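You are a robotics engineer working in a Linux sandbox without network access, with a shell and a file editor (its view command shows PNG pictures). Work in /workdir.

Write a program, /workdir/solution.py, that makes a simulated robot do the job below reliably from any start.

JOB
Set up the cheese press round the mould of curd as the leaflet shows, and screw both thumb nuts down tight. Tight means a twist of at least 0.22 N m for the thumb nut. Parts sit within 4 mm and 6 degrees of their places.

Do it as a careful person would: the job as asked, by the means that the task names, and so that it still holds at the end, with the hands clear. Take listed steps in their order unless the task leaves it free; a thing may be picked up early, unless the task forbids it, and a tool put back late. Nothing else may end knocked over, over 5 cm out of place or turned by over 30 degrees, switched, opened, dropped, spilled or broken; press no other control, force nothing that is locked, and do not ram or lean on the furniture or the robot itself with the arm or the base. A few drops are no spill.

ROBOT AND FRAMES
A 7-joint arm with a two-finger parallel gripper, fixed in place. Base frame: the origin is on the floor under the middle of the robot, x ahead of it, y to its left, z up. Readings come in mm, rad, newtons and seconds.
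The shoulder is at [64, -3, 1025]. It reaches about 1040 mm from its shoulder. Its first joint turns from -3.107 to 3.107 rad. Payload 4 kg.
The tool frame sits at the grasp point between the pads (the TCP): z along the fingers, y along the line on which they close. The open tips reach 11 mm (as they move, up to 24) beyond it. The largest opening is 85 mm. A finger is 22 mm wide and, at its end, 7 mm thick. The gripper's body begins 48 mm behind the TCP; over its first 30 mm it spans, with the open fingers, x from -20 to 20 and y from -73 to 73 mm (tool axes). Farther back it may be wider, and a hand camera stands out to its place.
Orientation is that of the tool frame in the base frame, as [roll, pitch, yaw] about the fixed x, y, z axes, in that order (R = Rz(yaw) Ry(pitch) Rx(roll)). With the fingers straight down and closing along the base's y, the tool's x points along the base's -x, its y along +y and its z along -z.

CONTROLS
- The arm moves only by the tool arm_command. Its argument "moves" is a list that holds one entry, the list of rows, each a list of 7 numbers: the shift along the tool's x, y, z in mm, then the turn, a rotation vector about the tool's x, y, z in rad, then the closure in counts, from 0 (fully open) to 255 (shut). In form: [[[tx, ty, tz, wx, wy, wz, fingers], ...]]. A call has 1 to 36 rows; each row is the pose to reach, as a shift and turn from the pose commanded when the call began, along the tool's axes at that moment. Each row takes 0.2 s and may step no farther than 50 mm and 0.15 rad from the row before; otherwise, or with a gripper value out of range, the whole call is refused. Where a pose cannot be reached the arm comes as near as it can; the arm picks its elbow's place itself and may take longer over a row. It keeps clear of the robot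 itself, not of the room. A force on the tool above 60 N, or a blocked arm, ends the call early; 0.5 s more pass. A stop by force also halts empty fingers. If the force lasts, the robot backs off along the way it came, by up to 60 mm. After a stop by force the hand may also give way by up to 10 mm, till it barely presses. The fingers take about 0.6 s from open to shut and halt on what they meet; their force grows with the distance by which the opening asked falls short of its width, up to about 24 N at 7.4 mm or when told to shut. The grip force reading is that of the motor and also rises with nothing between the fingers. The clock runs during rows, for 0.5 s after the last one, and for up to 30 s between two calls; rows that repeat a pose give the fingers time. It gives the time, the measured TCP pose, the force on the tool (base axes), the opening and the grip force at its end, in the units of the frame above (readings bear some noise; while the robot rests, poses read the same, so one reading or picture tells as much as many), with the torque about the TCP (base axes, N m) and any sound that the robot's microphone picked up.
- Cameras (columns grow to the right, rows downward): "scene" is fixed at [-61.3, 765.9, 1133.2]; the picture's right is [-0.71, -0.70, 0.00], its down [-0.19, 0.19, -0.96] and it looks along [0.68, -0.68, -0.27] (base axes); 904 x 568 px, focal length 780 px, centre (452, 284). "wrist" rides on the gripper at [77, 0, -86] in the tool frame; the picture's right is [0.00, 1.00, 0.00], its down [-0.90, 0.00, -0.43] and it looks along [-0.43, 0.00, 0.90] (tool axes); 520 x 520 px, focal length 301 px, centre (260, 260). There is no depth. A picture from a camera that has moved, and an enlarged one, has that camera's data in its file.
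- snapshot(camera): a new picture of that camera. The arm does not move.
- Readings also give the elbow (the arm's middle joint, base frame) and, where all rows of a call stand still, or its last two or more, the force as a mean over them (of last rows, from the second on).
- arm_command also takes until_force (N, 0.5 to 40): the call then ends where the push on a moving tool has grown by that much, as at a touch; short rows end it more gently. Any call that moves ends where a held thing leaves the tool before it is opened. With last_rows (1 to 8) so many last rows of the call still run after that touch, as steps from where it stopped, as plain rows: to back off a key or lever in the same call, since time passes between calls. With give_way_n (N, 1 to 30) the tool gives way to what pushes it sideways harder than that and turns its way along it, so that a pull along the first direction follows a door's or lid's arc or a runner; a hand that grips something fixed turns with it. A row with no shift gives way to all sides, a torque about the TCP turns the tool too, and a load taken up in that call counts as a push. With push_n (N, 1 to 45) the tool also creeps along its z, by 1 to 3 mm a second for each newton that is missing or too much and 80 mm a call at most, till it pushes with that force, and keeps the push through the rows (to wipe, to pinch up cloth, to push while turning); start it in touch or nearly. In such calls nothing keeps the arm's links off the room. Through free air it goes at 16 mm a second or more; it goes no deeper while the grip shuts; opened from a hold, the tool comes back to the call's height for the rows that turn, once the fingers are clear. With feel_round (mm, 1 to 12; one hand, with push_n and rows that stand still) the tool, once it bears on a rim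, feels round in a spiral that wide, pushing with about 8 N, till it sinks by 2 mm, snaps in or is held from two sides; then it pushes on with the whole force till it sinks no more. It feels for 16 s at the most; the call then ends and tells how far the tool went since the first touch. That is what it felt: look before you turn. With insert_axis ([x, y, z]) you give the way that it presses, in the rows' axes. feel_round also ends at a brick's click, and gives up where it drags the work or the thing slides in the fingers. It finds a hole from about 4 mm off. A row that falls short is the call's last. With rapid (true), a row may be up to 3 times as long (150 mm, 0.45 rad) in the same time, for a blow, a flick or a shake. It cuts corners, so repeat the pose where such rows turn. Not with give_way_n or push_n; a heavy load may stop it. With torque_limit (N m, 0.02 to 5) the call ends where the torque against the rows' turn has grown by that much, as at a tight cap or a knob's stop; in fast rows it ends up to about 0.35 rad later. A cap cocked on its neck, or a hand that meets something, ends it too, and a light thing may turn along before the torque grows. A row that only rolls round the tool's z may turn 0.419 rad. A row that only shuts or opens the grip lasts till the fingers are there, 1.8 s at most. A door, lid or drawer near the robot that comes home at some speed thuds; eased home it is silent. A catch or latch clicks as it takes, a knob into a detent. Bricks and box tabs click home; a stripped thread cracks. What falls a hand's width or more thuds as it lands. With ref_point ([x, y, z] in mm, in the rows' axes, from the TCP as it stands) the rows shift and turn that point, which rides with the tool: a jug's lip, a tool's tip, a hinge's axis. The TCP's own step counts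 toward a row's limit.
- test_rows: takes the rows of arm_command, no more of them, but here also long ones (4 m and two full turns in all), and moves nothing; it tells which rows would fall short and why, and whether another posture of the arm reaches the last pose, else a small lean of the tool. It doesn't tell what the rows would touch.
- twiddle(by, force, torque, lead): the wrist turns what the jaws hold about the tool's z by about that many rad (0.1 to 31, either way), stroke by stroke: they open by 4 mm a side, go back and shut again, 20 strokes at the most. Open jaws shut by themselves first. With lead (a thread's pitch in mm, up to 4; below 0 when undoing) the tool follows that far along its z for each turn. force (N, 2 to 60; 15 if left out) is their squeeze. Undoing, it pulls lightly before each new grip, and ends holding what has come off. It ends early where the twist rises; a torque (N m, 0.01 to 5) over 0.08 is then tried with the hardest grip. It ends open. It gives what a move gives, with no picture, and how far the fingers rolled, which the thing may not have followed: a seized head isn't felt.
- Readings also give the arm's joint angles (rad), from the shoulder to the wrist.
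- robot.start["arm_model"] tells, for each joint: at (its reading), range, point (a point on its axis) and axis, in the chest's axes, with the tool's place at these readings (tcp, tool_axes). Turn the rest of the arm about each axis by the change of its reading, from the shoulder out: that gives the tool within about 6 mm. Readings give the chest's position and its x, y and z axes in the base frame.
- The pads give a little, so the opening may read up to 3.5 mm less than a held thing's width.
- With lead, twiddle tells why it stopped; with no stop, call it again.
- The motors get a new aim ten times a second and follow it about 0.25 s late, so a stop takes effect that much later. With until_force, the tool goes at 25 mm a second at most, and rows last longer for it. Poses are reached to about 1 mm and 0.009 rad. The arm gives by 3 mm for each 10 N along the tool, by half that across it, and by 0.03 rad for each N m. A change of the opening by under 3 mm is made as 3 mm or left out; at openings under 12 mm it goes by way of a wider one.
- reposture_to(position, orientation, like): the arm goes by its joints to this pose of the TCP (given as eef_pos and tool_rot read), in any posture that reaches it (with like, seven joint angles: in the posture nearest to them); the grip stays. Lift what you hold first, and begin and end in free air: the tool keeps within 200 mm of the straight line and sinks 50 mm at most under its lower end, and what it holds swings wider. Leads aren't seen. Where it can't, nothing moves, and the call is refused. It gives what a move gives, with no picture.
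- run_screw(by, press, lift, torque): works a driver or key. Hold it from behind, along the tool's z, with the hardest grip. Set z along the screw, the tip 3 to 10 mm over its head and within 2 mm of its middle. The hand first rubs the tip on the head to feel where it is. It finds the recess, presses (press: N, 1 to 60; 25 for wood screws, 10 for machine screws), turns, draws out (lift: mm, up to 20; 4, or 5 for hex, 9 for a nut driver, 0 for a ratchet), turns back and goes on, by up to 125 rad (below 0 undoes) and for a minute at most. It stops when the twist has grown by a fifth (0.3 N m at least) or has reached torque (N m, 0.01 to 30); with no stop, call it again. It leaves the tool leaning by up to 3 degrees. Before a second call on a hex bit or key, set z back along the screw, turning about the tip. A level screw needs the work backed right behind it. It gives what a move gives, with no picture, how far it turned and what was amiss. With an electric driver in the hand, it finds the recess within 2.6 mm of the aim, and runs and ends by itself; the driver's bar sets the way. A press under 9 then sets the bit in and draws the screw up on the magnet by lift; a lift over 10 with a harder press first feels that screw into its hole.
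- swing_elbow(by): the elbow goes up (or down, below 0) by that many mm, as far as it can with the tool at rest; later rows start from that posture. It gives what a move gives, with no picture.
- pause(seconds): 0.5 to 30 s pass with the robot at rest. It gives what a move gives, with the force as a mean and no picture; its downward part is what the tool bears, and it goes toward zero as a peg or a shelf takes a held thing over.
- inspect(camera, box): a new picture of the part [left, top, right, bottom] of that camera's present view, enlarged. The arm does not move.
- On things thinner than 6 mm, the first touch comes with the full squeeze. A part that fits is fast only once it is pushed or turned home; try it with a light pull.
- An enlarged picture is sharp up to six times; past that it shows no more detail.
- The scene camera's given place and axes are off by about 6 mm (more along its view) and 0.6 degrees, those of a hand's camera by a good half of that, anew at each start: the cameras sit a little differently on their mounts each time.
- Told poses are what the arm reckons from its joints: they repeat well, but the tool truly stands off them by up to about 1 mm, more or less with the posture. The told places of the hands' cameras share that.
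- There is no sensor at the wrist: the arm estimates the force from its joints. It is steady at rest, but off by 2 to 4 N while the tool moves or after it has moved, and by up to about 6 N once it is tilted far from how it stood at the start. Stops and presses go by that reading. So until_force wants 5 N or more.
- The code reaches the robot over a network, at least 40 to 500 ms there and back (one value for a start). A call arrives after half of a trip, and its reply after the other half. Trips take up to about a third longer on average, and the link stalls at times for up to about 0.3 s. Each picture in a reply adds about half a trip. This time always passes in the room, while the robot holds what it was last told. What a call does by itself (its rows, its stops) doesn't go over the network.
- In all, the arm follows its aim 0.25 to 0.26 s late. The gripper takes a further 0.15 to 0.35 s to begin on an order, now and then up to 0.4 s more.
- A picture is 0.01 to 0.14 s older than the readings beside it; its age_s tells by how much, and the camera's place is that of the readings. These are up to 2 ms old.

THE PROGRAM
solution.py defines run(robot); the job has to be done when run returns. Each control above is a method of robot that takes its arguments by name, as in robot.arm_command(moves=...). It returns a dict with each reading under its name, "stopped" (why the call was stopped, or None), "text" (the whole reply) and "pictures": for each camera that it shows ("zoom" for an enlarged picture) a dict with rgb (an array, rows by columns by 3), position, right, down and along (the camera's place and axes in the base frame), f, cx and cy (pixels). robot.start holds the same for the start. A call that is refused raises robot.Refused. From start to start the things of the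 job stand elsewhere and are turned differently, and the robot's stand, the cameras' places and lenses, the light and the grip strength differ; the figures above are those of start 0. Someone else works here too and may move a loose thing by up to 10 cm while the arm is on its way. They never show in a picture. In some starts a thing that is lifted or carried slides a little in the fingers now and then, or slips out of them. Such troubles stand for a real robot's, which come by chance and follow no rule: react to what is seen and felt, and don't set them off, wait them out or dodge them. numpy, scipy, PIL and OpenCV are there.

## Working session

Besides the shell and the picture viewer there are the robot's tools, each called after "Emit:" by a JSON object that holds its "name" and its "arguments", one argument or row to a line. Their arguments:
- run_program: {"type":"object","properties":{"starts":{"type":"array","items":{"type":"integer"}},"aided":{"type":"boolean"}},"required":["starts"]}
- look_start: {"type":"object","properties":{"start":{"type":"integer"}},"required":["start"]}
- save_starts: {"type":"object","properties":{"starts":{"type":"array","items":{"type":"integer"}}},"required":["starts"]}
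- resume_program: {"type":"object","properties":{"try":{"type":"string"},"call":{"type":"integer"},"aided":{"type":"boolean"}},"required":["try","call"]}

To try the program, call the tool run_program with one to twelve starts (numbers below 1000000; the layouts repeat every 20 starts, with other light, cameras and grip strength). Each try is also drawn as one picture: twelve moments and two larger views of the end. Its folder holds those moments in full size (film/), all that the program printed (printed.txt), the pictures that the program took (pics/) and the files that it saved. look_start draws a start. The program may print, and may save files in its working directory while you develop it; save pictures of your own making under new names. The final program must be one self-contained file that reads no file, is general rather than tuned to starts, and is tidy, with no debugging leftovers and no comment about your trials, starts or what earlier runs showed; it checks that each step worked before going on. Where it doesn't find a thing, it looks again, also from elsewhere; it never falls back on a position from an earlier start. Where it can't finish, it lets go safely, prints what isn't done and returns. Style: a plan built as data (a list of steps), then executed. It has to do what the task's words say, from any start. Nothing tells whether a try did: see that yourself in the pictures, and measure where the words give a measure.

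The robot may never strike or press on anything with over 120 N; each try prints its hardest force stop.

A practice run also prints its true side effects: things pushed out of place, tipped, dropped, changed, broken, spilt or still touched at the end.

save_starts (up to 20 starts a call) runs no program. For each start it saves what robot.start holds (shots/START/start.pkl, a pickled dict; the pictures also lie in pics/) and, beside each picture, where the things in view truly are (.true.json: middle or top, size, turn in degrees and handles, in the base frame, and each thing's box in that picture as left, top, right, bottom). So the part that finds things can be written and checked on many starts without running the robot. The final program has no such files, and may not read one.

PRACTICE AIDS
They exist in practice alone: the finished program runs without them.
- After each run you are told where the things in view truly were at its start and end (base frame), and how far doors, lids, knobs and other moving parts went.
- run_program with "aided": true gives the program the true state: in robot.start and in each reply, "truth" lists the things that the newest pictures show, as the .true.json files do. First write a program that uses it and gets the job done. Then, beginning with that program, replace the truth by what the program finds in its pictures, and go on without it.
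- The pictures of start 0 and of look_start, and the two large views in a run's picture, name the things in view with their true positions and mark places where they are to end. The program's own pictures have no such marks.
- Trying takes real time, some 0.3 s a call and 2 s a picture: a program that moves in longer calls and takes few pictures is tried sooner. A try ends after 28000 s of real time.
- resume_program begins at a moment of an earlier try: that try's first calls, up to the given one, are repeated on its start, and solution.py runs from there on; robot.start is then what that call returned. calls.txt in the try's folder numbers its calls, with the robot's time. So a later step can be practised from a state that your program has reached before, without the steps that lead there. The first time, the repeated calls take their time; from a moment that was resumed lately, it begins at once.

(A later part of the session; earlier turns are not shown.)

```bash
cd /workdir; cat dev/p3_arm.py dev/p4_bench.py
```

```text
# ---------------------------------------------------------------- the arm

SHOULDER = np.array([60.0, 0.0, 1025.0])
UPPER_ARM, FOREARM, HAND = 420.8, 314.4, 309.5
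JITTER = np.diag([0.4] * 3 + [0.003] * 3) ** 2      # scatter of the reached pose about the commanded one


class Lost(Trouble):
    """The part has left the fingers."""


def attitude(heading, lean=0.0):
    """Fingers down, the camera's side facing `heading`, the fingers leant towards that side."""
    return turn(heading * Z) @ np.diag([1.0, -1.0, -1.0]) @ turn(lean * Y)


def heading_of(tool):
    return bearing(np.cross(Z, tool.R[:, 1]))


def azimuth(point):
    return bearing(point - SHOULDER)


def roll_of(tool):
    """About the angle of the arm's last joint."""
    return wrap(heading_of(tool) - azimuth(tool.p))


def spare_reach(tool):
    """How far this pose lies inside what the arm reaches with its upper arm leaning forward."""
    way = tool.p - HAND * tool.R[:, 2] - SHOULDER
    span = np.linalg.norm(way)
    corner = np.arccos(np.clip((span ** 2 + UPPER_ARM ** 2 - FOREARM ** 2) / (2 * span * UPPER_ARM), -1, 1))
    slant = np.arccos(way[2] / span) - corner
    elbow = UPPER_ARM * (direction(bearing(way)) * np.sin(slant) + Z * np.cos(slant))
    bend = np.arccos(np.clip(unit(way - elbow) @ tool.R[:, 2], -1, 1))
    return min(729 - span, span - 265, 200 * min(1.98 - bend, bend - 0.3, slant - 0.1))


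def within_reach(tool):
    """The pose, drawn in or pushed out as far as the arm needs."""
    outward = direction(azimuth(tool.p))
    way = outward if (tool.p - HAND * tool.R[:, 2] - SHOULDER) @ outward < 400 else -outward
    poses = (tool.shifted(way * s) for s in range(0, 400, 3))
    return next((pose for pose in poses if spare_reach(pose) >= 0), tool)


def line(start, end, step):
    """Poses from `start` to `end`; the hand turns the way round that its last joint allows."""
    sweep = azimuth(end.p) + roll_of(end) - azimuth(start.p) - roll_of(start)
    sweep = wrap(sweep) if abs(wrap(sweep)) < 0.3 else sweep
    bend = turn_vector((turn(sweep * Z) @ start.R).T @ end.R)
    rows = max(np.linalg.norm(end.p - start.p) / step, (abs(sweep) + np.linalg.norm(bend)) / 0.13, 1)
    return [Pose(start.p + k * (end.p - start.p), turn(k * sweep * Z) @ start.R @ turn(k * bend))
            for k in np.linspace(0, 1, int(np.ceil(rows - 0.02)) + 1)[1:]]


def thinned(start, poses, step):
    """As few of the poses as keep the rows within this step."""
    kept = [start]
    for pose, following in zip(poses, poses[1:]):
        if len(line(kept[-1], following, step)) > 1:
            kept += line(kept[-1], pose, step)
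    return kept[1:] + line(kept[-1], poses[-1], step)


class Arm:
    """Moves the tool and the fingers, and takes pictures."""

    def __init__(self, robot):
        self.robot, self.opening, self.camera_seat = robot, 85.0, HERE
        self.held_width = None
        self.take_up(robot.start)
        first = View(robot.start["pictures"]["wrist"], self.tool, self.width, HERE)
        self.mount = self.tool.inverse() @ first.told
        self.focus, self.side = first.f, len(first.rgb)

    def read(self, reply):
        self.reply, self.width = reply, reply["grip_width"]
        R = Rotation.from_euler("xyz", reply["tool_rot"]).as_matrix()
        self.tool = Pose(np.array(reply["eef_pos"], float), R)

    def take_up(self, reply):
        """Goes on from a pose that was not commanded here."""
        self.read(reply)
        self.aim, self.aim_doubt, self.resting = self.tool, JITTER, False

    def follow(self, poses, guard=None):
        """Runs through these poses. With a guard, in N, it stops at a touch and then returns True."""
        options, still = {"until_force": guard} if guard else {}, all(pose is self.aim for pose in poses)
        poses = [pose for a, b in zip([self.aim, *poses], poses) for pose in line(a, b, 45)]
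        for first in range(0, len(poses), 22):
            stretch = [self.aim, *poses[first:first + 22]]
            steps = [self.aim.inverse() @ pose for pose in stretch[1:]]
            rows = [[*s.p.tolist(), *turn_vector(s.R).tolist(), 3 * (85 - self.opening)] for s in steps]
            reply = self.robot.arm_command(moves=[rows], **options)
            self.read(reply)
            self.resting = still
            touched = bool(guard) and "as much as was asked" in (reply["stopped"] or "")
            fault = reply["stopped"] or "out of reach" in reply["text"] and "out of reach"
            if touched:
                passed = [p for a, b in zip(stretch, stretch[1:]) for p in line(a, b, 0.2)]
                self.aim = min(passed, key=lambda pose: np.linalg.norm(pose.p - self.tool.p))
                self.aim_doubt = self.aim_doubt + JITTER / 2
            elif fault:
                self.take_up(reply)
            else:
                self.settle(stretch[-1])
            if self.held_width and (self.width < min(self.held_width / 2, 8) or "left the tool" in (fault or "")):
                self.held_width = None
                raise Lost("the part slipped out of the fingers")
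            if touched:
                return True
            if fault:
                raise Trouble("the arm stopped: " + fault)
        return False

    def settle(self, aim):
        """Keeps track of the commanded pose, about which the readings scatter, with a Kalman filter."""
        carry = np.eye(6)
        carry[:3, 3:] = np.cross(np.eye(3), aim.p - self.aim.p).T
        doubt = carry @ self.aim_doubt @ carry.T + JITTER / 100
        gain = doubt @ np.linalg.inv(doubt + JITTER) * (np.linalg.norm(self.reply["wrist_force"]) < 6)
        off = gain @ np.r_[self.tool.p - aim.p, turn_vector(self.tool.R @ aim.R.T)]
        self.aim, self.aim_doubt = Pose(aim.p + off[:3], turn(off[3:]) @ aim.R), doubt - gain @ doubt

    def move(self, goal, step=25.0, guard=None):
        return self.follow(line(self.aim, goal, step), guard)

    def rise(self, by):
        self.follow([within_reach(pose) for pose in line(self.aim, self.aim.shifted(by * Z), 11)])

    def roll(self, by, step=0.13):
        """Turns the tool about its own axis, clockwise as seen from the wrist."""
        angles = np.linspace(0, by, int(abs(by) / step) + 2)[1:]
        self.follow([self.aim.spun(angle) for angle in angles])

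    def unwind(self, limit=2.2):
        """Turns the last joint away from its stops."""
        angle = self.reply["joint angles"][6]
        if abs(angle) > limit:
            self.roll(angle - np.sign(angle) * (limit - 0.3))

    def straighten(self):
        """Brings the elbow and the wrist back to their plain posture. It wants free air."""
        joints = self.reply["joint angles"]
        if abs(joints[2]) > 0.7 or abs(joints[4]) > 1.4:
            like = [azimuth(self.tool.p), 0.2, 0.0, 1.5, 0.0, 1.0, float(roll_of(self.tool))]
            with suppress(self.robot.Refused):
                self.take_up(self.robot.reposture_to(position=self.reply["eef_pos"],
                                                     orientation=self.reply["tool_rot"], like=like))

    def fingers(self, opening):
        self.opening, self.held_width = float(opening), None
        for _ in range(3):
            before = self.width
            self.follow([self.aim])
            if abs(self.width - opening) < 1.5 or abs(self.width - before) < 0.5:
                break

    def look(self, point=None, radius=None):
        """The whole picture, or an enlarged one of a ball round this point, once the arm has come to rest."""
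        if not self.resting:
            self.follow([self.aim])
        if point is None:
            picture = self.robot.snapshot(camera="wrist")["pictures"]["wrist"]
        else:
            x, y, z = (self.tool @ self.mount @ self.camera_seat).into(point)
            half = np.clip(radius * self.focus * np.linalg.norm([x, y, z]) / z ** 2, self.side / 12, self.side / 2)
            middle = np.clip(np.array([x, y]) / z * self.focus + self.side / 2, half, self.side - half)
            box = [*np.int32(middle - half).tolist(), *(np.int32(middle - half) + int(2 * half)).tolist()]
            picture = self.robot.inspect(camera="wrist", box=box)["pictures"]["zoom"]
        return View(picture, self.tool, self.width, self.camera_seat)


# ---------------------------------------------------------------- the table and what is on it

# The loose parts and their numbers, those that are easiest to tell first.
KIT = {"follower": 1, "dark bar": 1, "pale bar": 1, "mould": 1, "pan": 1, "block": 1,
       "nut": 2, "seat": 2, "post": 1, "spring": 2}
# Rows from which the table is looked over, as x, heading and the stops in y. The sets take turns.
SURVEYS = [[(370, 0, (-400, -230, -60, 110, 280, 450)), (630, 0, (390, 210, 30, -150, -330)), (570, -1.6, (-270, -170))],
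           [(440, 0, (-310, -140, 30, 200, 370, 530)), (690, 0, (290, 120, -50, -220))]]
# Heights over the table at which a part is looked for: on the table first, then on other things.
FLOORS = [(0.0,), (8.0, 20.0, 32.0)]


def sideways(thing, reach):
    """The doubt about a thing that rests level, and may be off by so much."""
    return [reach, reach, 0, 0, 0, thing.has_yaw * reach / (1.6 * thing.shape.radius)]


def convincing(kind, rating, edges=0.48):
    """Whether the pictures bear a part out. A coil has a ragged outline, and a colour that is easily matched."""
    allowance, colour = (0.18, 0.45) if kind == "spring" else (0.0, 0.12)
    return rating.edges > edges - allowance and rating.colour > colour


def forearm_gap(tool, P):
    """The distance to these points from where the forearm may be when the wrist is low."""
    wrist = tool.p - HAND * tool.R[:, 2]
    if wrist[2] > TABLE + 280:
        return 40.0
    way = P - wrist + 100 * direction(azimuth(wrist))
    return np.maximum(np.hypot(way[:, 0], way[:, 1]) - 170, -way[:, 2] - 55).min(initial=40)


def gaps(tool, opening, obstacles, load=()):
    """The distance to the obstacles from each piece of the fingers, of their load, and of the arm behind them."""
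    P, margins = tool.into(obstacles[0]), obstacles[1]
    near = (np.hypot(P[:, 0], P[:, 1]) < 170) & (P[:, 2] < 140)
    P, margins = P[near], margins[near]
    pieces = [*finger_boxes(opening), *load, *WRIST_BOXES]
    return np.r_[[np.min(piece.distance(P) - margins, initial=40) for piece in pieces], forearm_gap(tool, obstacles[0])]


class Bench:
    """Knows where everything stands, and takes the hand past it."""

    def __init__(self, arm):
        self.arm = arm
        self.press, self.loose = {}, []         # parts that are in place, by name, and the others
        self.held, self.hold = None, None       # the part in the fingers, and its pose in the tool frame
        self.clutter = None                     # points on the things that are no parts
        self.white = None                       # the colour of the table top
        self.ground = np.empty((0, 2))          # points that are known to lie on the table top
        self.surveys = itertools.cycle(SURVEYS)

    @property
    def things(self):
        return [*self.press.values(), *self.loose]

    def rate(self, views, thing):
        views = [view.suited_to(thing, self.white) for view in views]
        return rate(views, thing, self.things + [self.held] * bool(self.held), self.white)

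    def fit(self, views, group, doubt, frame=None):
        fit(views, group, self.things + [self.held] * bool(self.held), doubt, frame)

    def locate(self, views, part, reach, level=True):
        """Fits a loose part, at any height and slant unless it rests level, and rates it."""
        views = [view.suited_to(part, self.white) for view in views]
        if level:
            self.fit(views, [part], sideways(part, reach))
        else:
            slant = min(0.3, 15 / part.shape.radius)
            doubt = [reach + 3] * 3 + [slant, slant, 0 if part.shape.round else slant / 3]
            self.fit(views, [part], doubt, Pose(part.middle, part.pose.R))
        return rate(views, part, self.things, self.white)

    def fit_lobes(self, view, nut):
        """A nut's pose, found more exactly from the lobes of its knob."""
        rivals = [Thing("lobed nut", nut.pose.spun(angle)) for angle in np.arange(6) * np.pi / 24]
        for rival in rivals:
            fit([view], [rival], self.things, [1.5, 1.5, 2, 0.01, 0.04, 0.06], Pose(nut.middle, view.tool.R))
        best = max(rivals, key=lambda rival: rate([view], rival, self.things, self.white).edges).pose
        return best.spun(wrap(heading_of(nut.pose) - heading_of(best)))

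    def obstacles(self, without=None):
        """Points on everything but the table, each with the distance to keep from it."""
        hulls = np.vstack([t.pose.out(t.shape.hull) for t in self.things if t is not without])
        clutter = np.empty((0, 3)) if self.clutter is None else self.clutter
        return np.vstack([hulls, clutter]), np.r_[np.zeros(len(hulls)), 0.15 * (clutter[:, 2] - TABLE)]

    def travel(self, goal):
        """Takes the hand to a pose, going over whatever is in the way."""
        start, obstacles, best = self.arm.aim, self.obstacles(), (-np.inf, None)
        load = [Thing(self.held.kind, self.hold)] if self.held else []

        def room(pose):
            """Straight over the two ends the hand goes exactly, and needs less of a gap."""
            aside = min(np.hypot(*(pose.p - t.p)[:2]) + 70 * np.linalg.norm(pose.R - t.R) for t in (start, goal))
            return gaps(pose, self.arm.width, obstacles, load).min() + max(17 - aside / 2, 0)

        for level in np.arange(0, 360, 30) + max(start.p[2], goal.p[2]):
            stops = [start, *(Pose(at_height(t.p, level), t.R) for t in (start, goal)), goal]
            legs = [[within_reach(pose) for pose in line(a, b, 12)] for a, b in zip(stops, stops[1:])]
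            merit = min(22, *map(room, itertools.chain(*legs)))
            if merit > best[0] + 2:
                best = merit, legs
            if merit >= 20 or level > 1130:
                break
        if best[0] < 8:
            raise Trouble("there is no free way for the hand")
        for leg in best[1]:
            if np.abs(np.r_[leg[-1].p - self.arm.aim.p, 50 * (leg[-1].R - self.arm.aim.R).ravel()]).max() > 1:
                self.arm.follow(thinned(self.arm.aim, leg, 28 if self.held else 42))

    def view_from(self, point, heading, lean, distance):
        """Takes the camera to look at this point."""
        R = attitude(heading, lean)
        tool = Pose(point - R @ (self.arm.mount.p + distance * unit(Z - 0.15 * X)), R)
        obstacles = self.obstacles()
        poses = (within_reach(tool.shifted(up * Z)) for up in range(0, 300, 15))
        self.travel(next((p for p in poses if gaps(p, self.arm.width, obstacles).min() > 22), tool))

    def retreat(self):
        """Takes the hand up into free air."""
        self.arm.rise(max(1090 - self.arm.aim.p[2], 0))
        self.arm.unwind()
        self.arm.straighten()

    def survey(self):
        """Looks over the whole table and notes the parts that are not yet in place."""
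        arm, views, pairs, first = self.arm, [], [], self.clutter is None
        arm.fingers(85)
        for x, heading, stops in next(self.surveys):
            wide = []
            for y in stops:
                arm.move(Pose(np.array([x, y, 1090.0]), attitude(heading, 0.44)), 40)
                arm.straighten()
                views.append(arm.look(arm.tool.p + 140 * direction(heading) - 350 * Z, 210))
                wide += [arm.look()] if first else []
            pairs += zip(wide, wide[1:])
        if first:
            self.white = np.median(np.vstack([v.log[::4, ::4].reshape(-1, 3) for v in views]), 0)
            self.find_press(views)
            for view in itertools.chain(*pairs):
                view.camera = view.told @ arm.camera_seat
            self.clutter = standing(dense(np.vstack([stereo(*pair) for pair in pairs])))
        else:
            self.follow_press(views)
        self.loose = [part for part in self.loose if convincing(part.kind, self.locate(views, part, 3), 0.45)]
        chart = Map(views, self.white)
        for floors, kind in itertools.product(FLOORS[:1] if first else FLOORS, KIT):
            self.seek(chart, kind, floors, undisturbed=first)
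        self.clutter = standing(self.clutter)
        self.ground = np.vstack([self.ground, *(t.pose.out(t.shape.hull)[:, :2] for t in self.things)])

    def missing(self, kind):
        return KIT[kind] - sum(t.kind == kind for t in self.things)

    def seek(self, chart, kind, floors, undisturbed):
        """Notes the missing parts of this kind. Once things may have fallen, each needs a closer look."""
        tips = range(1 if undisturbed else 1 + (kind in TURNED + TIPPED) + (kind == "nut"))
        found = self.candidates(chart, kind, tips, floors) if self.missing(kind) else []
        for part in itertools.islice(filter(self.has_room, found), 5):
            if self.missing(kind) and (undisturbed or self.examine(part)):
                self.loose.append(part)
                self.clutter = self.clutter[np.min([t.distance(self.clutter) for t in self.things], 0) > 22]

    def candidates(self, chart, kind, tips=(0,), floors=(0.0,)):
        """Parts of this kind that the pictures show, tipped and raised by so much, the likeliest first."""
        scores = {}
        for tipped, floor in itertools.product(tips, floors):
            for guess in itertools.islice(filter(self.has_room, chart.guesses(kind, 40, tipped, floor)), 7):
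                reach = 11 if guess.shape.radius > 50 else 5 + tipped % 2
                ratings = {t: self.locate(chart.views, t, reach, level=not floor) for t in guess.lookalikes()}
                part = max(ratings, key=ratings.get)
                if convincing(kind, ratings[part]):
                    scores[part] = ratings[part].edges * min(ratings[part].colour, 0.35)
        return sorted(scores, key=scores.get, reverse=True)

    def examine(self, part):
        """Fits a part, either end up, to two close pictures. Returns whether it is really there."""
        views, lean = [], np.clip((np.hypot(*part.middle[:2]) - 470) / 400, -0.1, 0.3)
        aside = 85 * direction(azimuth(part.middle) + QUARTER)
        if part.kind in TIPPED and part.pose.tipped:        # its top and its foot have to show
            aside = 115 * part.pose.R[:, 2]
        for point in (part.middle - aside, part.middle + aside):
            self.view_from(point, azimuth(point), lean, 190 + part.shape.radius)
            views.append(self.arm.look(part.middle, part.shape.radius + 15))
        either_way = part.kind in ONE_WAY and (part.kind in TURNED or part.pose.tipped)
        for level in (True, False):
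            rivals = [Thing(part.kind, part.pose), part.reversed()][:1 + either_way]
            ratings = {rival: self.locate(views, rival, 5, level) for rival in rivals}
            best = max(rivals, key=lambda t: hollow(views, t) if t.kind in TIPPED else ratings[t].edges)
            if convincing(part.kind, ratings[best], 0.58):
                part.pose = best.pose
                return True
        return False

    def has_room(self, part):
        """Whether a part can rest here: not inside another one, nor under anything else."""
        hull = part.pose.out(part.shape.hull)
        over = np.empty((0, 3)) if self.clutter is None else self.clutter
        over = over[over[:, 2] > hull[:, 2].max() + 20]
        return (all(t.distance(hull).min() > -3 and np.linalg.norm(t.middle - part.middle) > 8 for t in self.things)
                and (np.linalg.norm((over - part.middle)[:, :2], axis=1) < 25).sum() < 6)

    def free_spots(self, part, tipped):
        """Poses in which the part could rest among the other things, the nearest first."""
        others, ground = self.obstacles(without=part), Delaunay(self.ground)
        yaws = np.arange(8) * QUARTER / 2 if tipped == 1 or part.kind in TIPPED else [0.0]
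        for offset in sorted(itertools.product(range(-500, 501, 25), repeat=2), key=np.linalg.norm):
            for yaw in yaws:
                spot = resting(part.kind, at_height(part.middle[:2] + offset, TABLE), yaw, tipped)
                on_table = (ground.find_simplex(spot.pose.out(part.shape.hull)[:, :2]) >= 0).mean() > 0.8
                if on_table and (spot.distance(others[0]) - others[1]).min() > 22:
                    yield spot

    def find_press(self, views):
        """Finds the base and its rods, and calibrates the camera on them."""
        self.press = {}
        base = next(iter(self.candidates(Map(views, self.white), "base")), None)
        if base is None:
            raise Trouble("the base of the press was not found")
        group = [base] + [Thing("rod", base.pose @ HERE.shifted(x * X + 38 * Z)) for x in RODS]
        self.press = dict(zip(("base", "rod 1", "rod 2"), group))
        views = list(views)
        for swing in (-1.6, 0, 1.6):
            self.view_from(base.pose.p + 60 * Z, azimuth(base.pose.p) + swing, 0.05, 380)
            views.append(self.arm.look(base.pose.p + 70 * Z, 170))
        for size in (1.0, 0.4):
            fit(views, group, [], sideways(base, 10 * size), camera_doubt=size * np.repeat([5, 0.01], 3))
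        self.arm.camera_seat = views[0].told.inverse() @ views[0].camera

    def follow_press(self, views):
        """Follows the press, with all that is on it, in case it has been shifted."""
        base, group = self.press["base"], list(self.press.values())
        self.fit(views, group, sideways(base, 5))
        if self.rate(views, base).edges < 0.45:
            guesses = list(Map(views, self.white).guesses("base", 5))
            for guess in guesses:
                fit(views, [guess], [], sideways(guess, 8))
            pose = max([base, *guesses], key=lambda t: rate(views, t, [], self.white).edges).pose
            change = pose.spun(0 if pose.R[:, 0] @ base.pose.R[:, 0] > 0 else np.pi) @ base.pose.inverse()
            for thing in group:
                thing.pose = change @ thing.pose

    def view_press(self):
        """A picture of the press from the front."""
        base = self.press["base"].pose
        ahead = bearing(base.R[:, 1] * np.sign(base.R[:, 1] @ direction(azimuth(base.p))))
        self.view_from(base.p + 130 * Z, ahead, 0.65, 295)
        self.arm.straighten()
        view = self.arm.look(base.p + 125 * Z, 175)
        self.follow_press([view])
        return view
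```

```bash
cd /workdir; cat dev/p5_steps.py
```

```text
# ---------------------------------------------------------------- the work

# How a part is held: the opening to come with, its width, the heights on the part between
# which the pads bear, how far from its axis they do, and how it may shift and turn in them.
Grip = namedtuple("Grip", "opening width low high offset doubt", defaults=(0.0, (3, 1.5, 6, 0.01, 0.1, 0.003)))
GRIPS = {
    "pan": Grip(14, 3, 10.2, 18, 59, (12, 2.5, 6, 0.12, 0.1, 0)),
    "mould": Grip(16, 4, 53, 72, 43.5, (8, 2.5, 6, 0.12, 0.1, 0)),
    "follower": Grip(32, 18, 11, 26),
    "block": Grip(52, 40, 22, 40),
    "dark bar": Grip(44, 34, 2.5, 18),
    "post": Grip(32, 18, 62, 85),
    "seat": Grip(40, 28, 2, 10),
    "spring": Grip(32, 18, 14, 36, doubt=(0.5, 1.5, 6, 0.01, 0.03, 0.003)),
    "pale bar": Grip(42, 34, 2.5, 16),
    "nut": Grip(48, 35, 8, 20),
}
LEANS = (0.0, 0.1, -0.1, 0.18, 0.25, 0.33, 0.42, -0.18, -0.25)
TURNING_LEANS = (-0.55, -0.47, 1.02, 1.1)           # from these the hand can swing by a quarter turn
HOVER = 85.0                # height over the grip from which a part is looked at
SIGHT = 35.0                # height over the first touch from which its place is looked at
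TOUCH = 7.0                 # force at which a move ends, in N
PITCH = 1.25                # of the rods' thread
ATTEMPTS = 7                # at each step
TIGHT = 0.35                # twist to which the nuts are turned, in N m
# Shifts and turns with which a part is tried that did not go in at once.
NUDGES = [(0, 0, 0), (0, 0, 0), (0.9, 0, 0), (-0.9, 0, 0), (0, 0.9, 0), (0, -0.9, 0), (0, 0, 0.009), (0, 0, -0.009),
          (1.8, 0, 0), (-1.8, 0, 0), (0, 1.8, 0), (0, -1.8, 0)]


def grip_pose(kind, lean, side=0):
    """The pose of the tool in the frame of an upright part. Leant pads bear with their low corners."""
    grip, R = GRIPS[kind], attitude(0, lean)
    half, slope = (grip.high - grip.low) / 2, max(abs(np.sin(lean)), 0.01)
    corner = min(11, half / 2 / slope)
    tip = [np.sign(lean) * (11 - corner), 0, (half - corner * slope) / np.cos(lean) - fingertip(grip.width)]
    return Pose(side * grip.offset * Y + (grip.low + half) * Z + R @ tip, R)


def fallen_grip_pose(kind, lean):
    """The pose of the tool in the frame of a fallen part: as deep as the table allows, before and after."""
    shape, R = SHAPES[kind], attitude(0, lean)
    tip = middle = Z * (shape.solids[0].low + shape.solids[0].high) / 2
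    for down in (X, -X, Z, -Z):
        if R[:, 2] @ down > 0.42:
            depth = min(((shape.hull - middle) @ down).max() - 2.5, 15)
            tip = tip + (depth - 11 * abs(R[:, 0] @ down)) * down
    return Pose(tip - fingertip(GRIPS[kind].width) * R[:, 2], R)


def endwise_grip_poses(part):
    """Poses of the tool, in the frame of a lying part, with one pad on its top and one on its foot."""
    top = at_height(part.middle, part.middle[2] + part.shape.half[1])
    for side, lean in itertools.product((-QUARTER, QUARTER), (0.0, 0.2, -0.2)):
        R = attitude(bearing(part.pose.R[:, 2]) + side, lean)
        tip = top - (9 + part.shape.half[1] / 5) * Z
        yield part.pose.inverse() @ Pose(tip - fingertip(part.shape.height) * R[:, 2], R)


def jaws(kind, grip):
    """The opening to come with for a grip, and the width of the part in it."""
    height = SHAPES[kind].height
    return (min(height + 14, 85), height) if abs(grip.R[2, 1]) > 0.7 else GRIPS[kind][:2]


def best_spin(part, grip, above, obstacles):
    """The cost of a grip at its best turn about the part's axis, and that turn."""
    options = [(np.inf, 0.0)]
    for angle in np.arange(0, 2 * np.pi, np.pi if part.has_yaw else np.pi / 12):
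        tool = part.pose.spun(angle) @ grip
        spare = min(spare_reach(tool), spare_reach(tool.shifted(above * Z)))
        if spare > 0 and abs(roll_of(tool)) < 2.4 and tool.out(WRIST_CORNERS)[:, 2].min() > TABLE + 10:
            fingers, wrist = np.split(gaps(tool, jaws(part.kind, grip)[0], obstacles), [-len(WRIST_BOXES) - 1])
            crowding = np.exp(-fingers / 4).sum() + 4 * np.exp(-wrist / 8).sum()
            if min(*fingers, *wrist) > -0.5:
                options.append((crowding + 0.5 * np.exp(-spare / 15) + 0.05 * roll_of(tool) ** 2, angle))
    return min(options)


def ways_to_take(part, obstacles, turning=False):
    """The grips for which there is room where the part is, as (cost, grip, spin)."""
    kind, tipped, ways = part.kind, part.pose.tipped, []
    if not tipped:
        grips = [grip_pose(kind, lean, side) for lean in LEANS for side in ((1, -1) if GRIPS[kind].offset else (0,))]
    elif kind in TIPPED:
        grips = endwise_grip_poses(part)
    elif turning:
        grips = [fallen_grip_pose(kind, lean + (tipped - 1) * np.pi) for lean in TURNING_LEANS]
    else:
        grips = [fallen_grip_pose(kind, lean + way * tipped * QUARTER) for lean in LEANS for way in (1, -1)]
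    for grip in grips:
        cost, spin = best_spin(part, grip, HOVER, obstacles)
        lean = np.arccos(np.clip(-(part.pose.spun(spin) @ grip).R[2, 2], -1, 1))
        ways.append((cost + lean * (6 if GRIPS[kind].offset else 1), grip, spin))
    return [way for way in ways if way[0] < np.inf]


def plan_grip(ways, goal, above, obstacles):
    """Of the ways to take a part, the one that also serves best at its goal: (grip, spin, spin there)."""
    options = [(np.inf, None)]
    for cost, grip, spin in ways:
        goal_cost, goal_spin = best_spin(goal, grip, above, obstacles)
        options.append((cost + goal_cost, (grip, spin, goal_spin)))
    return min(options, key=lambda option: option[0])[1]


class Fitter:
    """Takes parts up, puts them in place and screws the nuts down."""

    def __init__(self, robot):
        self.arm = Arm(robot)
        self.bench = Bench(self.arm)
        self.origin = None                      # where the held part was taken from
        self.tightened = set()

    def is_done(self, step):
        return step.name in self.bench.press or step.name in self.tightened

    def confirm(self, view, part, reach):
        """Fits a loose part to a close picture, and checks that it is still there."""
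        if not convincing(part.kind, self.bench.locate([view], part, reach), 0.5):
            self.bench.loose.remove(part)
            raise Trouble(f"the {part.kind} is not where it was seen")

    def pick(self, part, grip, spin):
        arm, bench, (opening, width) = self.arm, self.bench, jaws(part.kind, grip)
        part.pose = part.pose.spun(spin)
        arm.fingers(opening)
        bench.travel((part.pose @ grip).shifted(HOVER * Z))
        view = arm.look()
        self.confirm(view, part, 6)
        for other in bench.loose:
            rating = bench.rate([view], other)
            if np.linalg.norm(other.middle - part.middle) < 200 and rating.seen > 0.3 and rating.edges < 0.12:
                raise Trouble(f"the {other.kind} has been moved")
        arm.move((part.pose @ grip).shifted(HOVER * Z))
        if arm.move(part.pose @ grip, 5, TOUCH):
            raise Trouble(f"the fingers met something at the {part.kind}")
        self.confirm(arm.look(part.middle, part.shape.radius + 8), part, 3)
        if np.linalg.norm((part.pose @ grip).p - arm.tool.p) > 1:
            arm.move(part.pose @ grip)
        arm.fingers(0)
        if not max(width - 4, 1.5) < arm.width < width + 3:
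            arm.fingers(opening)
            raise Trouble(f"the fingers missed the {part.kind}")
        ideal, seen = grip.inverse(), arm.tool.inverse() @ part.pose
        bench.hold = Pose(np.array([seen.p[0], ideal.p[1], seen.p[2]]), ideal.R)
        bench.held, arm.held_width, self.origin = part, arm.width, part.pose
        bench.loose.remove(part)
        arm.rise(8)

    def let_go(self, rise, back=0):
        """Eases off, opens the fingers, draws them back and lifts them away."""
        arm = self.arm
        if abs(arm.tool.p[2] - arm.aim.p[2]) > 1.2:
            arm.move(Pose(at_height(arm.aim.p, arm.tool.p[2] - 0.3), arm.aim.R))
        arm.fingers(jaws(self.bench.held.kind, self.bench.hold.inverse())[0])
        self.bench.held = None
        if back:
            arm.move(within_reach(arm.aim @ HERE.shifted(-back * Z)), 2)
        arm.rise(rise)

    def set_down(self, pose, back=0):
        """Stands the held part on the table."""
        part, tool = self.bench.held, pose @ self.bench.hold.inverse()
        self.bench.travel(tool.shifted(8 * Z))
        self.arm.move(within_reach(tool.shifted(-2 * Z)), 1.5, TOUCH)
        self.let_go(40, back)
        part.pose = pose
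        self.bench.loose.append(part)

    def relocate(self, part, turning=False, serves=bool):
        """Moves a part to the nearest free spot that `serves` accepts, if need be a quarter turn more upright.

        Returns whether there was such a spot.
        """
        obstacles, tipping = self.bench.obstacles(without=part), turning and part.kind in TIPPED
        ways = ways_to_take(part, obstacles, turning)
        for spot in self.bench.free_spots(part, part.pose.tipped - turning) if ways else []:
            goal = spot.on_edge(unit(at_height(-part.pose.R[2], 0))) if tipping else spot
            plan = plan_grip(ways, goal, 45, obstacles)
            if plan and serves(spot):
                self.pick(part, *plan[:2])
                self.arm.rise(40)
                self.set_down(goal.pose.spun(plan[2]), back=30 * tipping)
                part.pose = spot.pose.spun(plan[2])
                return True
        return False

    def stand_up(self, part):
        """Stands a fallen part up by quarter turns, first moving it to where there is room, if need be."""
        bench, obstacles = self.bench, self.bench.obstacles(without=part)

        def can_turn(spot):
            return ways_to_take(spot, obstacles, turning=True)

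        for _ in range(6):
            if not part.pose.tipped:
                return
            if part.kind not in ONE_WAY and not can_turn(part):
                part.pose = part.reversed().pose
            if not (self.relocate(part, turning=True) or self.relocate(part, serves=can_turn)):
                break
            bench.retreat()
            bench.loose.remove(part)
            if not bench.examine(part):
                break
            bench.loose.append(part)
        raise Trouble(f"the {part.kind} could not be stood up")

    def guides_of(self, step):
        """Copies of the things that guide the step's part, in groups of one kind."""
        things = [Thing(t.kind, t.pose) for t in map(self.bench.press.get, step.guides)]
        return [list(group) for _, group in itertools.groupby(things, lambda t: t.kind)]

    def goal_of(self, step, guides):
        """Where the step's part is to end: as near the middle of the press as its guides let it."""
        press = self.bench.press
        middle = np.mean([np.mean([t.pose.p for t in group], 0) for group in guides], 0)
        inward = at_height(press["base"].pose.p - middle, 0)
        middle = middle + unit(inward) * min(np.linalg.norm(inward), step.play)
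        return Pose(at_height(middle, press[step.support].pose.p[2] + step.rise), press["base"].pose.R)

    def measure_hold(self):
        """Measures how the part sits in the fingers. Returns the picture and how far the part had slid."""
        arm, bench, part = self.arm, self.bench, self.bench.held
        part.pose = before = arm.tool @ bench.hold
        view = arm.look(part.pose.p - 10 * Z, part.shape.radius + 32)
        bench.fit([view], [part], GRIPS[part.kind].doubt, Pose(arm.tool.out(15 * Z), part.pose.R))
        if bench.rate([view], part).edges < 0.4:
            raise Trouble(f"the {part.kind} sits badly in the fingers")
        if part.kind == "nut":
            part.pose = bench.fit_lobes(view, part)
        bench.hold = arm.tool.inverse() @ part.pose
        return view, (part.pose.out(part.shape.hull) - before.out(part.shape.hull))[:, 2].max()

    def measure_goal(self, step):
        """Measures the held part and its guides from one pose of the hand, and returns the part's place."""
        arm, bench, part = self.arm, self.bench, self.bench.held
        view, _ = self.measure_hold()
        bench.fit([view], list(bench.press.values()), [4, 4, 0, 0, 0, 0])
        base_shows = bench.rate([view], bench.press["base"]).edges > 0.4
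        others = [part, *(t for name, t in bench.press.items() if name not in step.guides)]
        guides = self.guides_of(step)
        for k, group in enumerate(self.guides_of(step)):
            if not part.shape.round:
                tops = [t.pose.out(t.shape.height * Z) for t in group]
                view = arm.look(max(tops, key=lambda top: top @ arm.tool.R[:, 0]), 30)
            fit([view], group, others, [1.5, 1.5, 0, 0, 0, 0])
            if max(rate([view], guide, others, bench.white).edges for guide in group) > 0.35:
                guides[k] = group
            elif not base_shows:
                raise Trouble(f"the place of the {part.kind} is not where it was seen")
        return self.goal_of(step, guides)

    def sight(self, step, spin):
        """Holds the part over its place, a little aside where it would hide it, and measures."""
        goal = self.goal_of(step, self.guides_of(step)).spun(spin)
        tool = (goal @ self.bench.hold.inverse()).shifted((step.entry + SIGHT) * Z)
        if not self.bench.held.shape.round:
            tool = tool.shifted(-35 * goal.R[:, 1] * np.sign(goal.R[:, 1] @ direction(azimuth(goal.p))))
        elif "rod" in step.guides[0]:
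            tool = tool.shifted(-20 * direction(heading_of(tool)))
        self.bench.travel(tool)
        return self.measure_goal(step)

    def lower(self, step, goal):
        """Lowers the held part from just over its place. Returns whether it went all the way."""
        arm, bench, part = self.arm, self.bench, self.bench.held
        tool = goal @ bench.hold.inverse()
        if gaps(tool, arm.width, bench.obstacles()).min() < -1.5:
            raise Trouble(f"the {part.kind} sits badly in the fingers")
        arm.move(tool.shifted((step.entry + 8) * Z), 10)
        if step.entry > 20:
            if arm.move(tool.shifted((step.entry - 7) * Z), 1.0, TOUCH):
                return False
            if not part.shape.round and self.measure_hold()[1] > 3.5:
                return False
        near = tool.shifted(min(step.entry + 6, 12) * Z)
        arm.follow(line(arm.aim, near, 4) + line(near, tool.shifted(step.end * Z), 1.2), TOUCH)
        return arm.tool.p[2] - tool.p[2] < step.slack

    def insert(self, step, spin):
        """Brings the held part into its place, trying round it where it does not go in at once."""
        arm, bench = self.arm, self.bench
        for x, y, yaw in NUDGES:
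            goal = self.sight(step, spin)
            if self.lower(step, goal.shifted(goal.R @ [x, y, 0]).spun(spin + yaw)):
                return goal
            lift = goal.p[2] + step.entry + 10 - (arm.aim @ bench.hold).p[2]
            if arm.move(within_reach(arm.aim.shifted(lift * Z)), 3, TOUCH):
                return goal                     # its guides hold it already
        raise Trouble(f"the {step.name} does not go into its place")

    def take(self, step):
        """Takes up a part for this step. Returns the turn with which it is to go in."""
        bench, goal = self.bench, Thing(step.kind, self.goal_of(step, self.guides_of(step)))
        parts = [t for t in bench.loose if t.kind == step.kind]
        if not parts:
            raise Trouble(f"the {step.name} was not found")
        part = min(parts, key=lambda t: (t.pose.tipped, np.linalg.norm(t.middle - goal.middle)))
        self.stand_up(part)
        obstacles = bench.obstacles(without=part)

        def plan_from(spot):
            return plan_grip(ways_to_take(spot, obstacles), goal, step.entry + 9, obstacles)

        plan = plan_from(part) or self.relocate(part, serves=plan_from) and plan_from(part)
        if not plan:
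            raise Trouble(f"the {step.name} cannot be reached")
        self.pick(part, *plan[:2])
        return plan[2]

    def check_place(self, step, pose):
        """Looks for the step's part at this pose. Returns it as expected and as seen, and its rating."""
        bench = self.bench
        bench.press[step.name] = Thing(step.kind, pose)
        try:
            view = bench.view_press()
        finally:
            part = bench.press.pop(step.name)
        seen = Thing(step.kind, part.pose)
        bench.fit([view], [seen], [2, 2, 8, 0.06, 0.06, 0])
        return part, seen, bench.rate([view], seen)

    def put(self, step):
        """Puts one part in place and checks that it is there."""
        spin = self.take(step)
        goal = self.insert(step, spin)
        self.let_go(max(step.entry + 10, 35))
        part, seen, rating = self.check_place(step, goal)
        if rating.edges < 0.3:
            raise Trouble(f"the {step.name} did not stay in its place")
        if step.kind == "nut" and seen.pose.R[2, 2] < np.cos(0.08):
            self.bench.loose.append(seen)
            raise Trouble(f"the {step.name} sits askew")
        self.bench.press[step.name] = part

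    def recover(self, step):
        """Frees the hand and finds out where things are. A part that was lost may have slid into its place."""
        bench = self.bench
        self.free_hand()
        if bench.press and isinstance(step, Put) and bench.missing(step.kind):
            part, seen, rating = self.check_place(step, self.goal_of(step, self.guides_of(step)))
            if convincing(step.kind, rating, 0.54) and rating.colour > 0.2 and seen.middle[2] > part.middle[2] - 7:
                bench.press[step.name] = part
        bench.survey()

    def nut_heights(self, names):
        view, heights = self.bench.view_press(), {}
        for name in names:
            nut = self.bench.press[name]
            self.bench.fit([view], [nut], [0, 0, 6, 0, 0, 0])
            heights[name] = nut.pose.p[2]
        return heights

    def turn_nut(self, name):
        """Turns a nut down by a few turns. Returns whether it has stopped at the full twist."""
        arm, bench, nut = self.arm, self.bench, self.bench.press[name]
        upright = Pose(nut.pose.p, turn(azimuth(nut.pose.p) * Z))
        grips = (grip_pose("nut", lean) for lean in np.arange(0, 0.2, 0.01))
        grip = next((g for g in grips if spare_reach(upright @ g) > 0), None)
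        if grip is None:
            raise Trouble("a nut cannot be reached")
        arm.fingers(GRIPS["nut"].opening)
        bench.travel(within_reach((upright @ grip).shifted(45 * Z)))
        view = arm.look(nut.middle, 40)
        bench.fit([view], [nut], [5, 5, 0, 0, 0, 0])
        if not convincing("nut", bench.rate([view], nut), 0.35):
            del bench.press[name]
            raise Trouble(f"the {name} is not on its rod")
        tool = Pose(nut.pose.p, upright.R) @ grip
        arm.move(within_reach(tool.shifted(16 * Z)), 10)
        if arm.move(tool, 3, TOUCH):
            raise Trouble("the fingers met something at a nut")
        reply = arm.robot.twiddle(by=15.0, lead=PITCH, torque=TIGHT)
        arm.take_up(reply)
        arm.opening = arm.width
        stop = reply["stopped"] or ""
        tight = "rose to the torque" in stop or any(float(x) >= 0.3 for x in re.findall(r"about ([\d.]+) N m", stop))
        if tight:                               # a last stroke, as a new grip can ease the nut off its seat
            arm.unwind()
            arm.fingers(0)
            arm.roll(0.65, 0.07)
            arm.fingers(GRIPS["nut"].opening)
        arm.rise(45)
        arm.unwind()
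        return tight

    def tighten(self, step):
        """Screws the nuts down by turns, till each has twice in a row stood the full twist."""
        seat = self.bench.press[step.support].pose.p[2] + step.rise
        stops = dict.fromkeys(step.nuts, 0)
        for _ in range(20):
            heights = self.nut_heights(step.nuts)
            if min(stops.values()) >= 2:
                break
            name = min(step.nuts, key=lambda nut: (stops[nut], -heights[nut]))
            stops[name] = stops[name] + 1 if self.turn_nut(name) else 0
        if min(stops.values()) < 2 or max(heights.values()) > seat + 3:
            raise Trouble("the nuts are not down tight")
        self.tightened.add(step.name)

    def free_hand(self):
        """Puts back what is held, or else sets it down where it is, and takes the hand out of the way."""
        arm, bench = self.arm, self.bench
        with suppress(Trouble):
            if arm.held_width:
                self.set_down(self.origin)
        with suppress(Trouble):
            if arm.held_width:
                arm.move(within_reach(Pose(at_height(arm.aim.p, TABLE + 25), arm.aim.R)), 3, TOUCH)
        if bench.held:
            self.let_go(10)
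        bench.retreat()


# A part goes `rise` over the foot of its support, centred on its guides to within `play`. It
# first meets them `entry` over that place. It is lowered to `end` over it, or till it touches,
# and is in when it has come to within `slack` of its place.
Put = namedtuple("Put", "name kind guides support rise entry play end slack", defaults=(0.0, -4.0, 4.0))
Tighten = namedtuple("Tighten", "name nuts support rise")
PLAN = [
    Put("pan", "pan", ["base"], "base", 26, 6),
    Put("mould", "mould", ["pan"], "pan", 4, 5, play=0.5, slack=3.5),
    Put("follower", "follower", ["mould"], "mould", 49, 23, play=1.0),
    Put("block", "block", ["follower"], "follower", 8, 18, play=0.3),
    Put("dark bar", "dark bar", ["rod 1", "rod 2"], "block", 40, 90),
    Put("post", "post", ["dark bar"], "dark bar", 8, 10),
    Put("seat 1", "seat", ["rod 1"], "dark bar", 18, 72, end=1.2),
    Put("seat 2", "seat", ["rod 2"], "dark bar", 18, 72, end=1.0),
    Put("spring 1", "spring", ["rod 1"], "seat 1", 10, 62, end=1.2),
    Put("spring 2", "spring", ["rod 2"], "seat 2", 10, 62, end=1.2),
    Put("pale bar", "pale bar", ["rod 1", "rod 2", "post"], "spring 1", 36, 28),
    Put("nut 1", "nut", ["rod 1"], "rod 1", 176, 4, slack=1.8),
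    Put("nut 2", "nut", ["rod 2"], "rod 2", 176, 4, slack=1.8),
    Tighten("tightening of the nuts", ["nut 1", "nut 2"], "pale bar", 16),
]


def run(robot):
    fitter, failures, surveyed = Fitter(robot), Counter(), False
    while (steps := [s for s in PLAN if not fitter.is_done(s)]) and failures[steps[0].name] < ATTEMPTS:
        step = steps[0]
        try:
            if surveyed:
                (fitter.put if isinstance(step, Put) else fitter.tighten)(step)
            else:
                fitter.recover(step)
                surveyed = True
        except (Trouble, robot.Refused) as trouble:
            print(f"{step.name}: {trouble}")
            failures[step.name] += 1
            surveyed = False
    with suppress(Trouble, robot.Refused):
        fitter.free_hand()
    if steps:
        print("Not done:", ", ".join(step.name for step in steps))
    else:
        print("The press is set up and both nuts are tight.")
```

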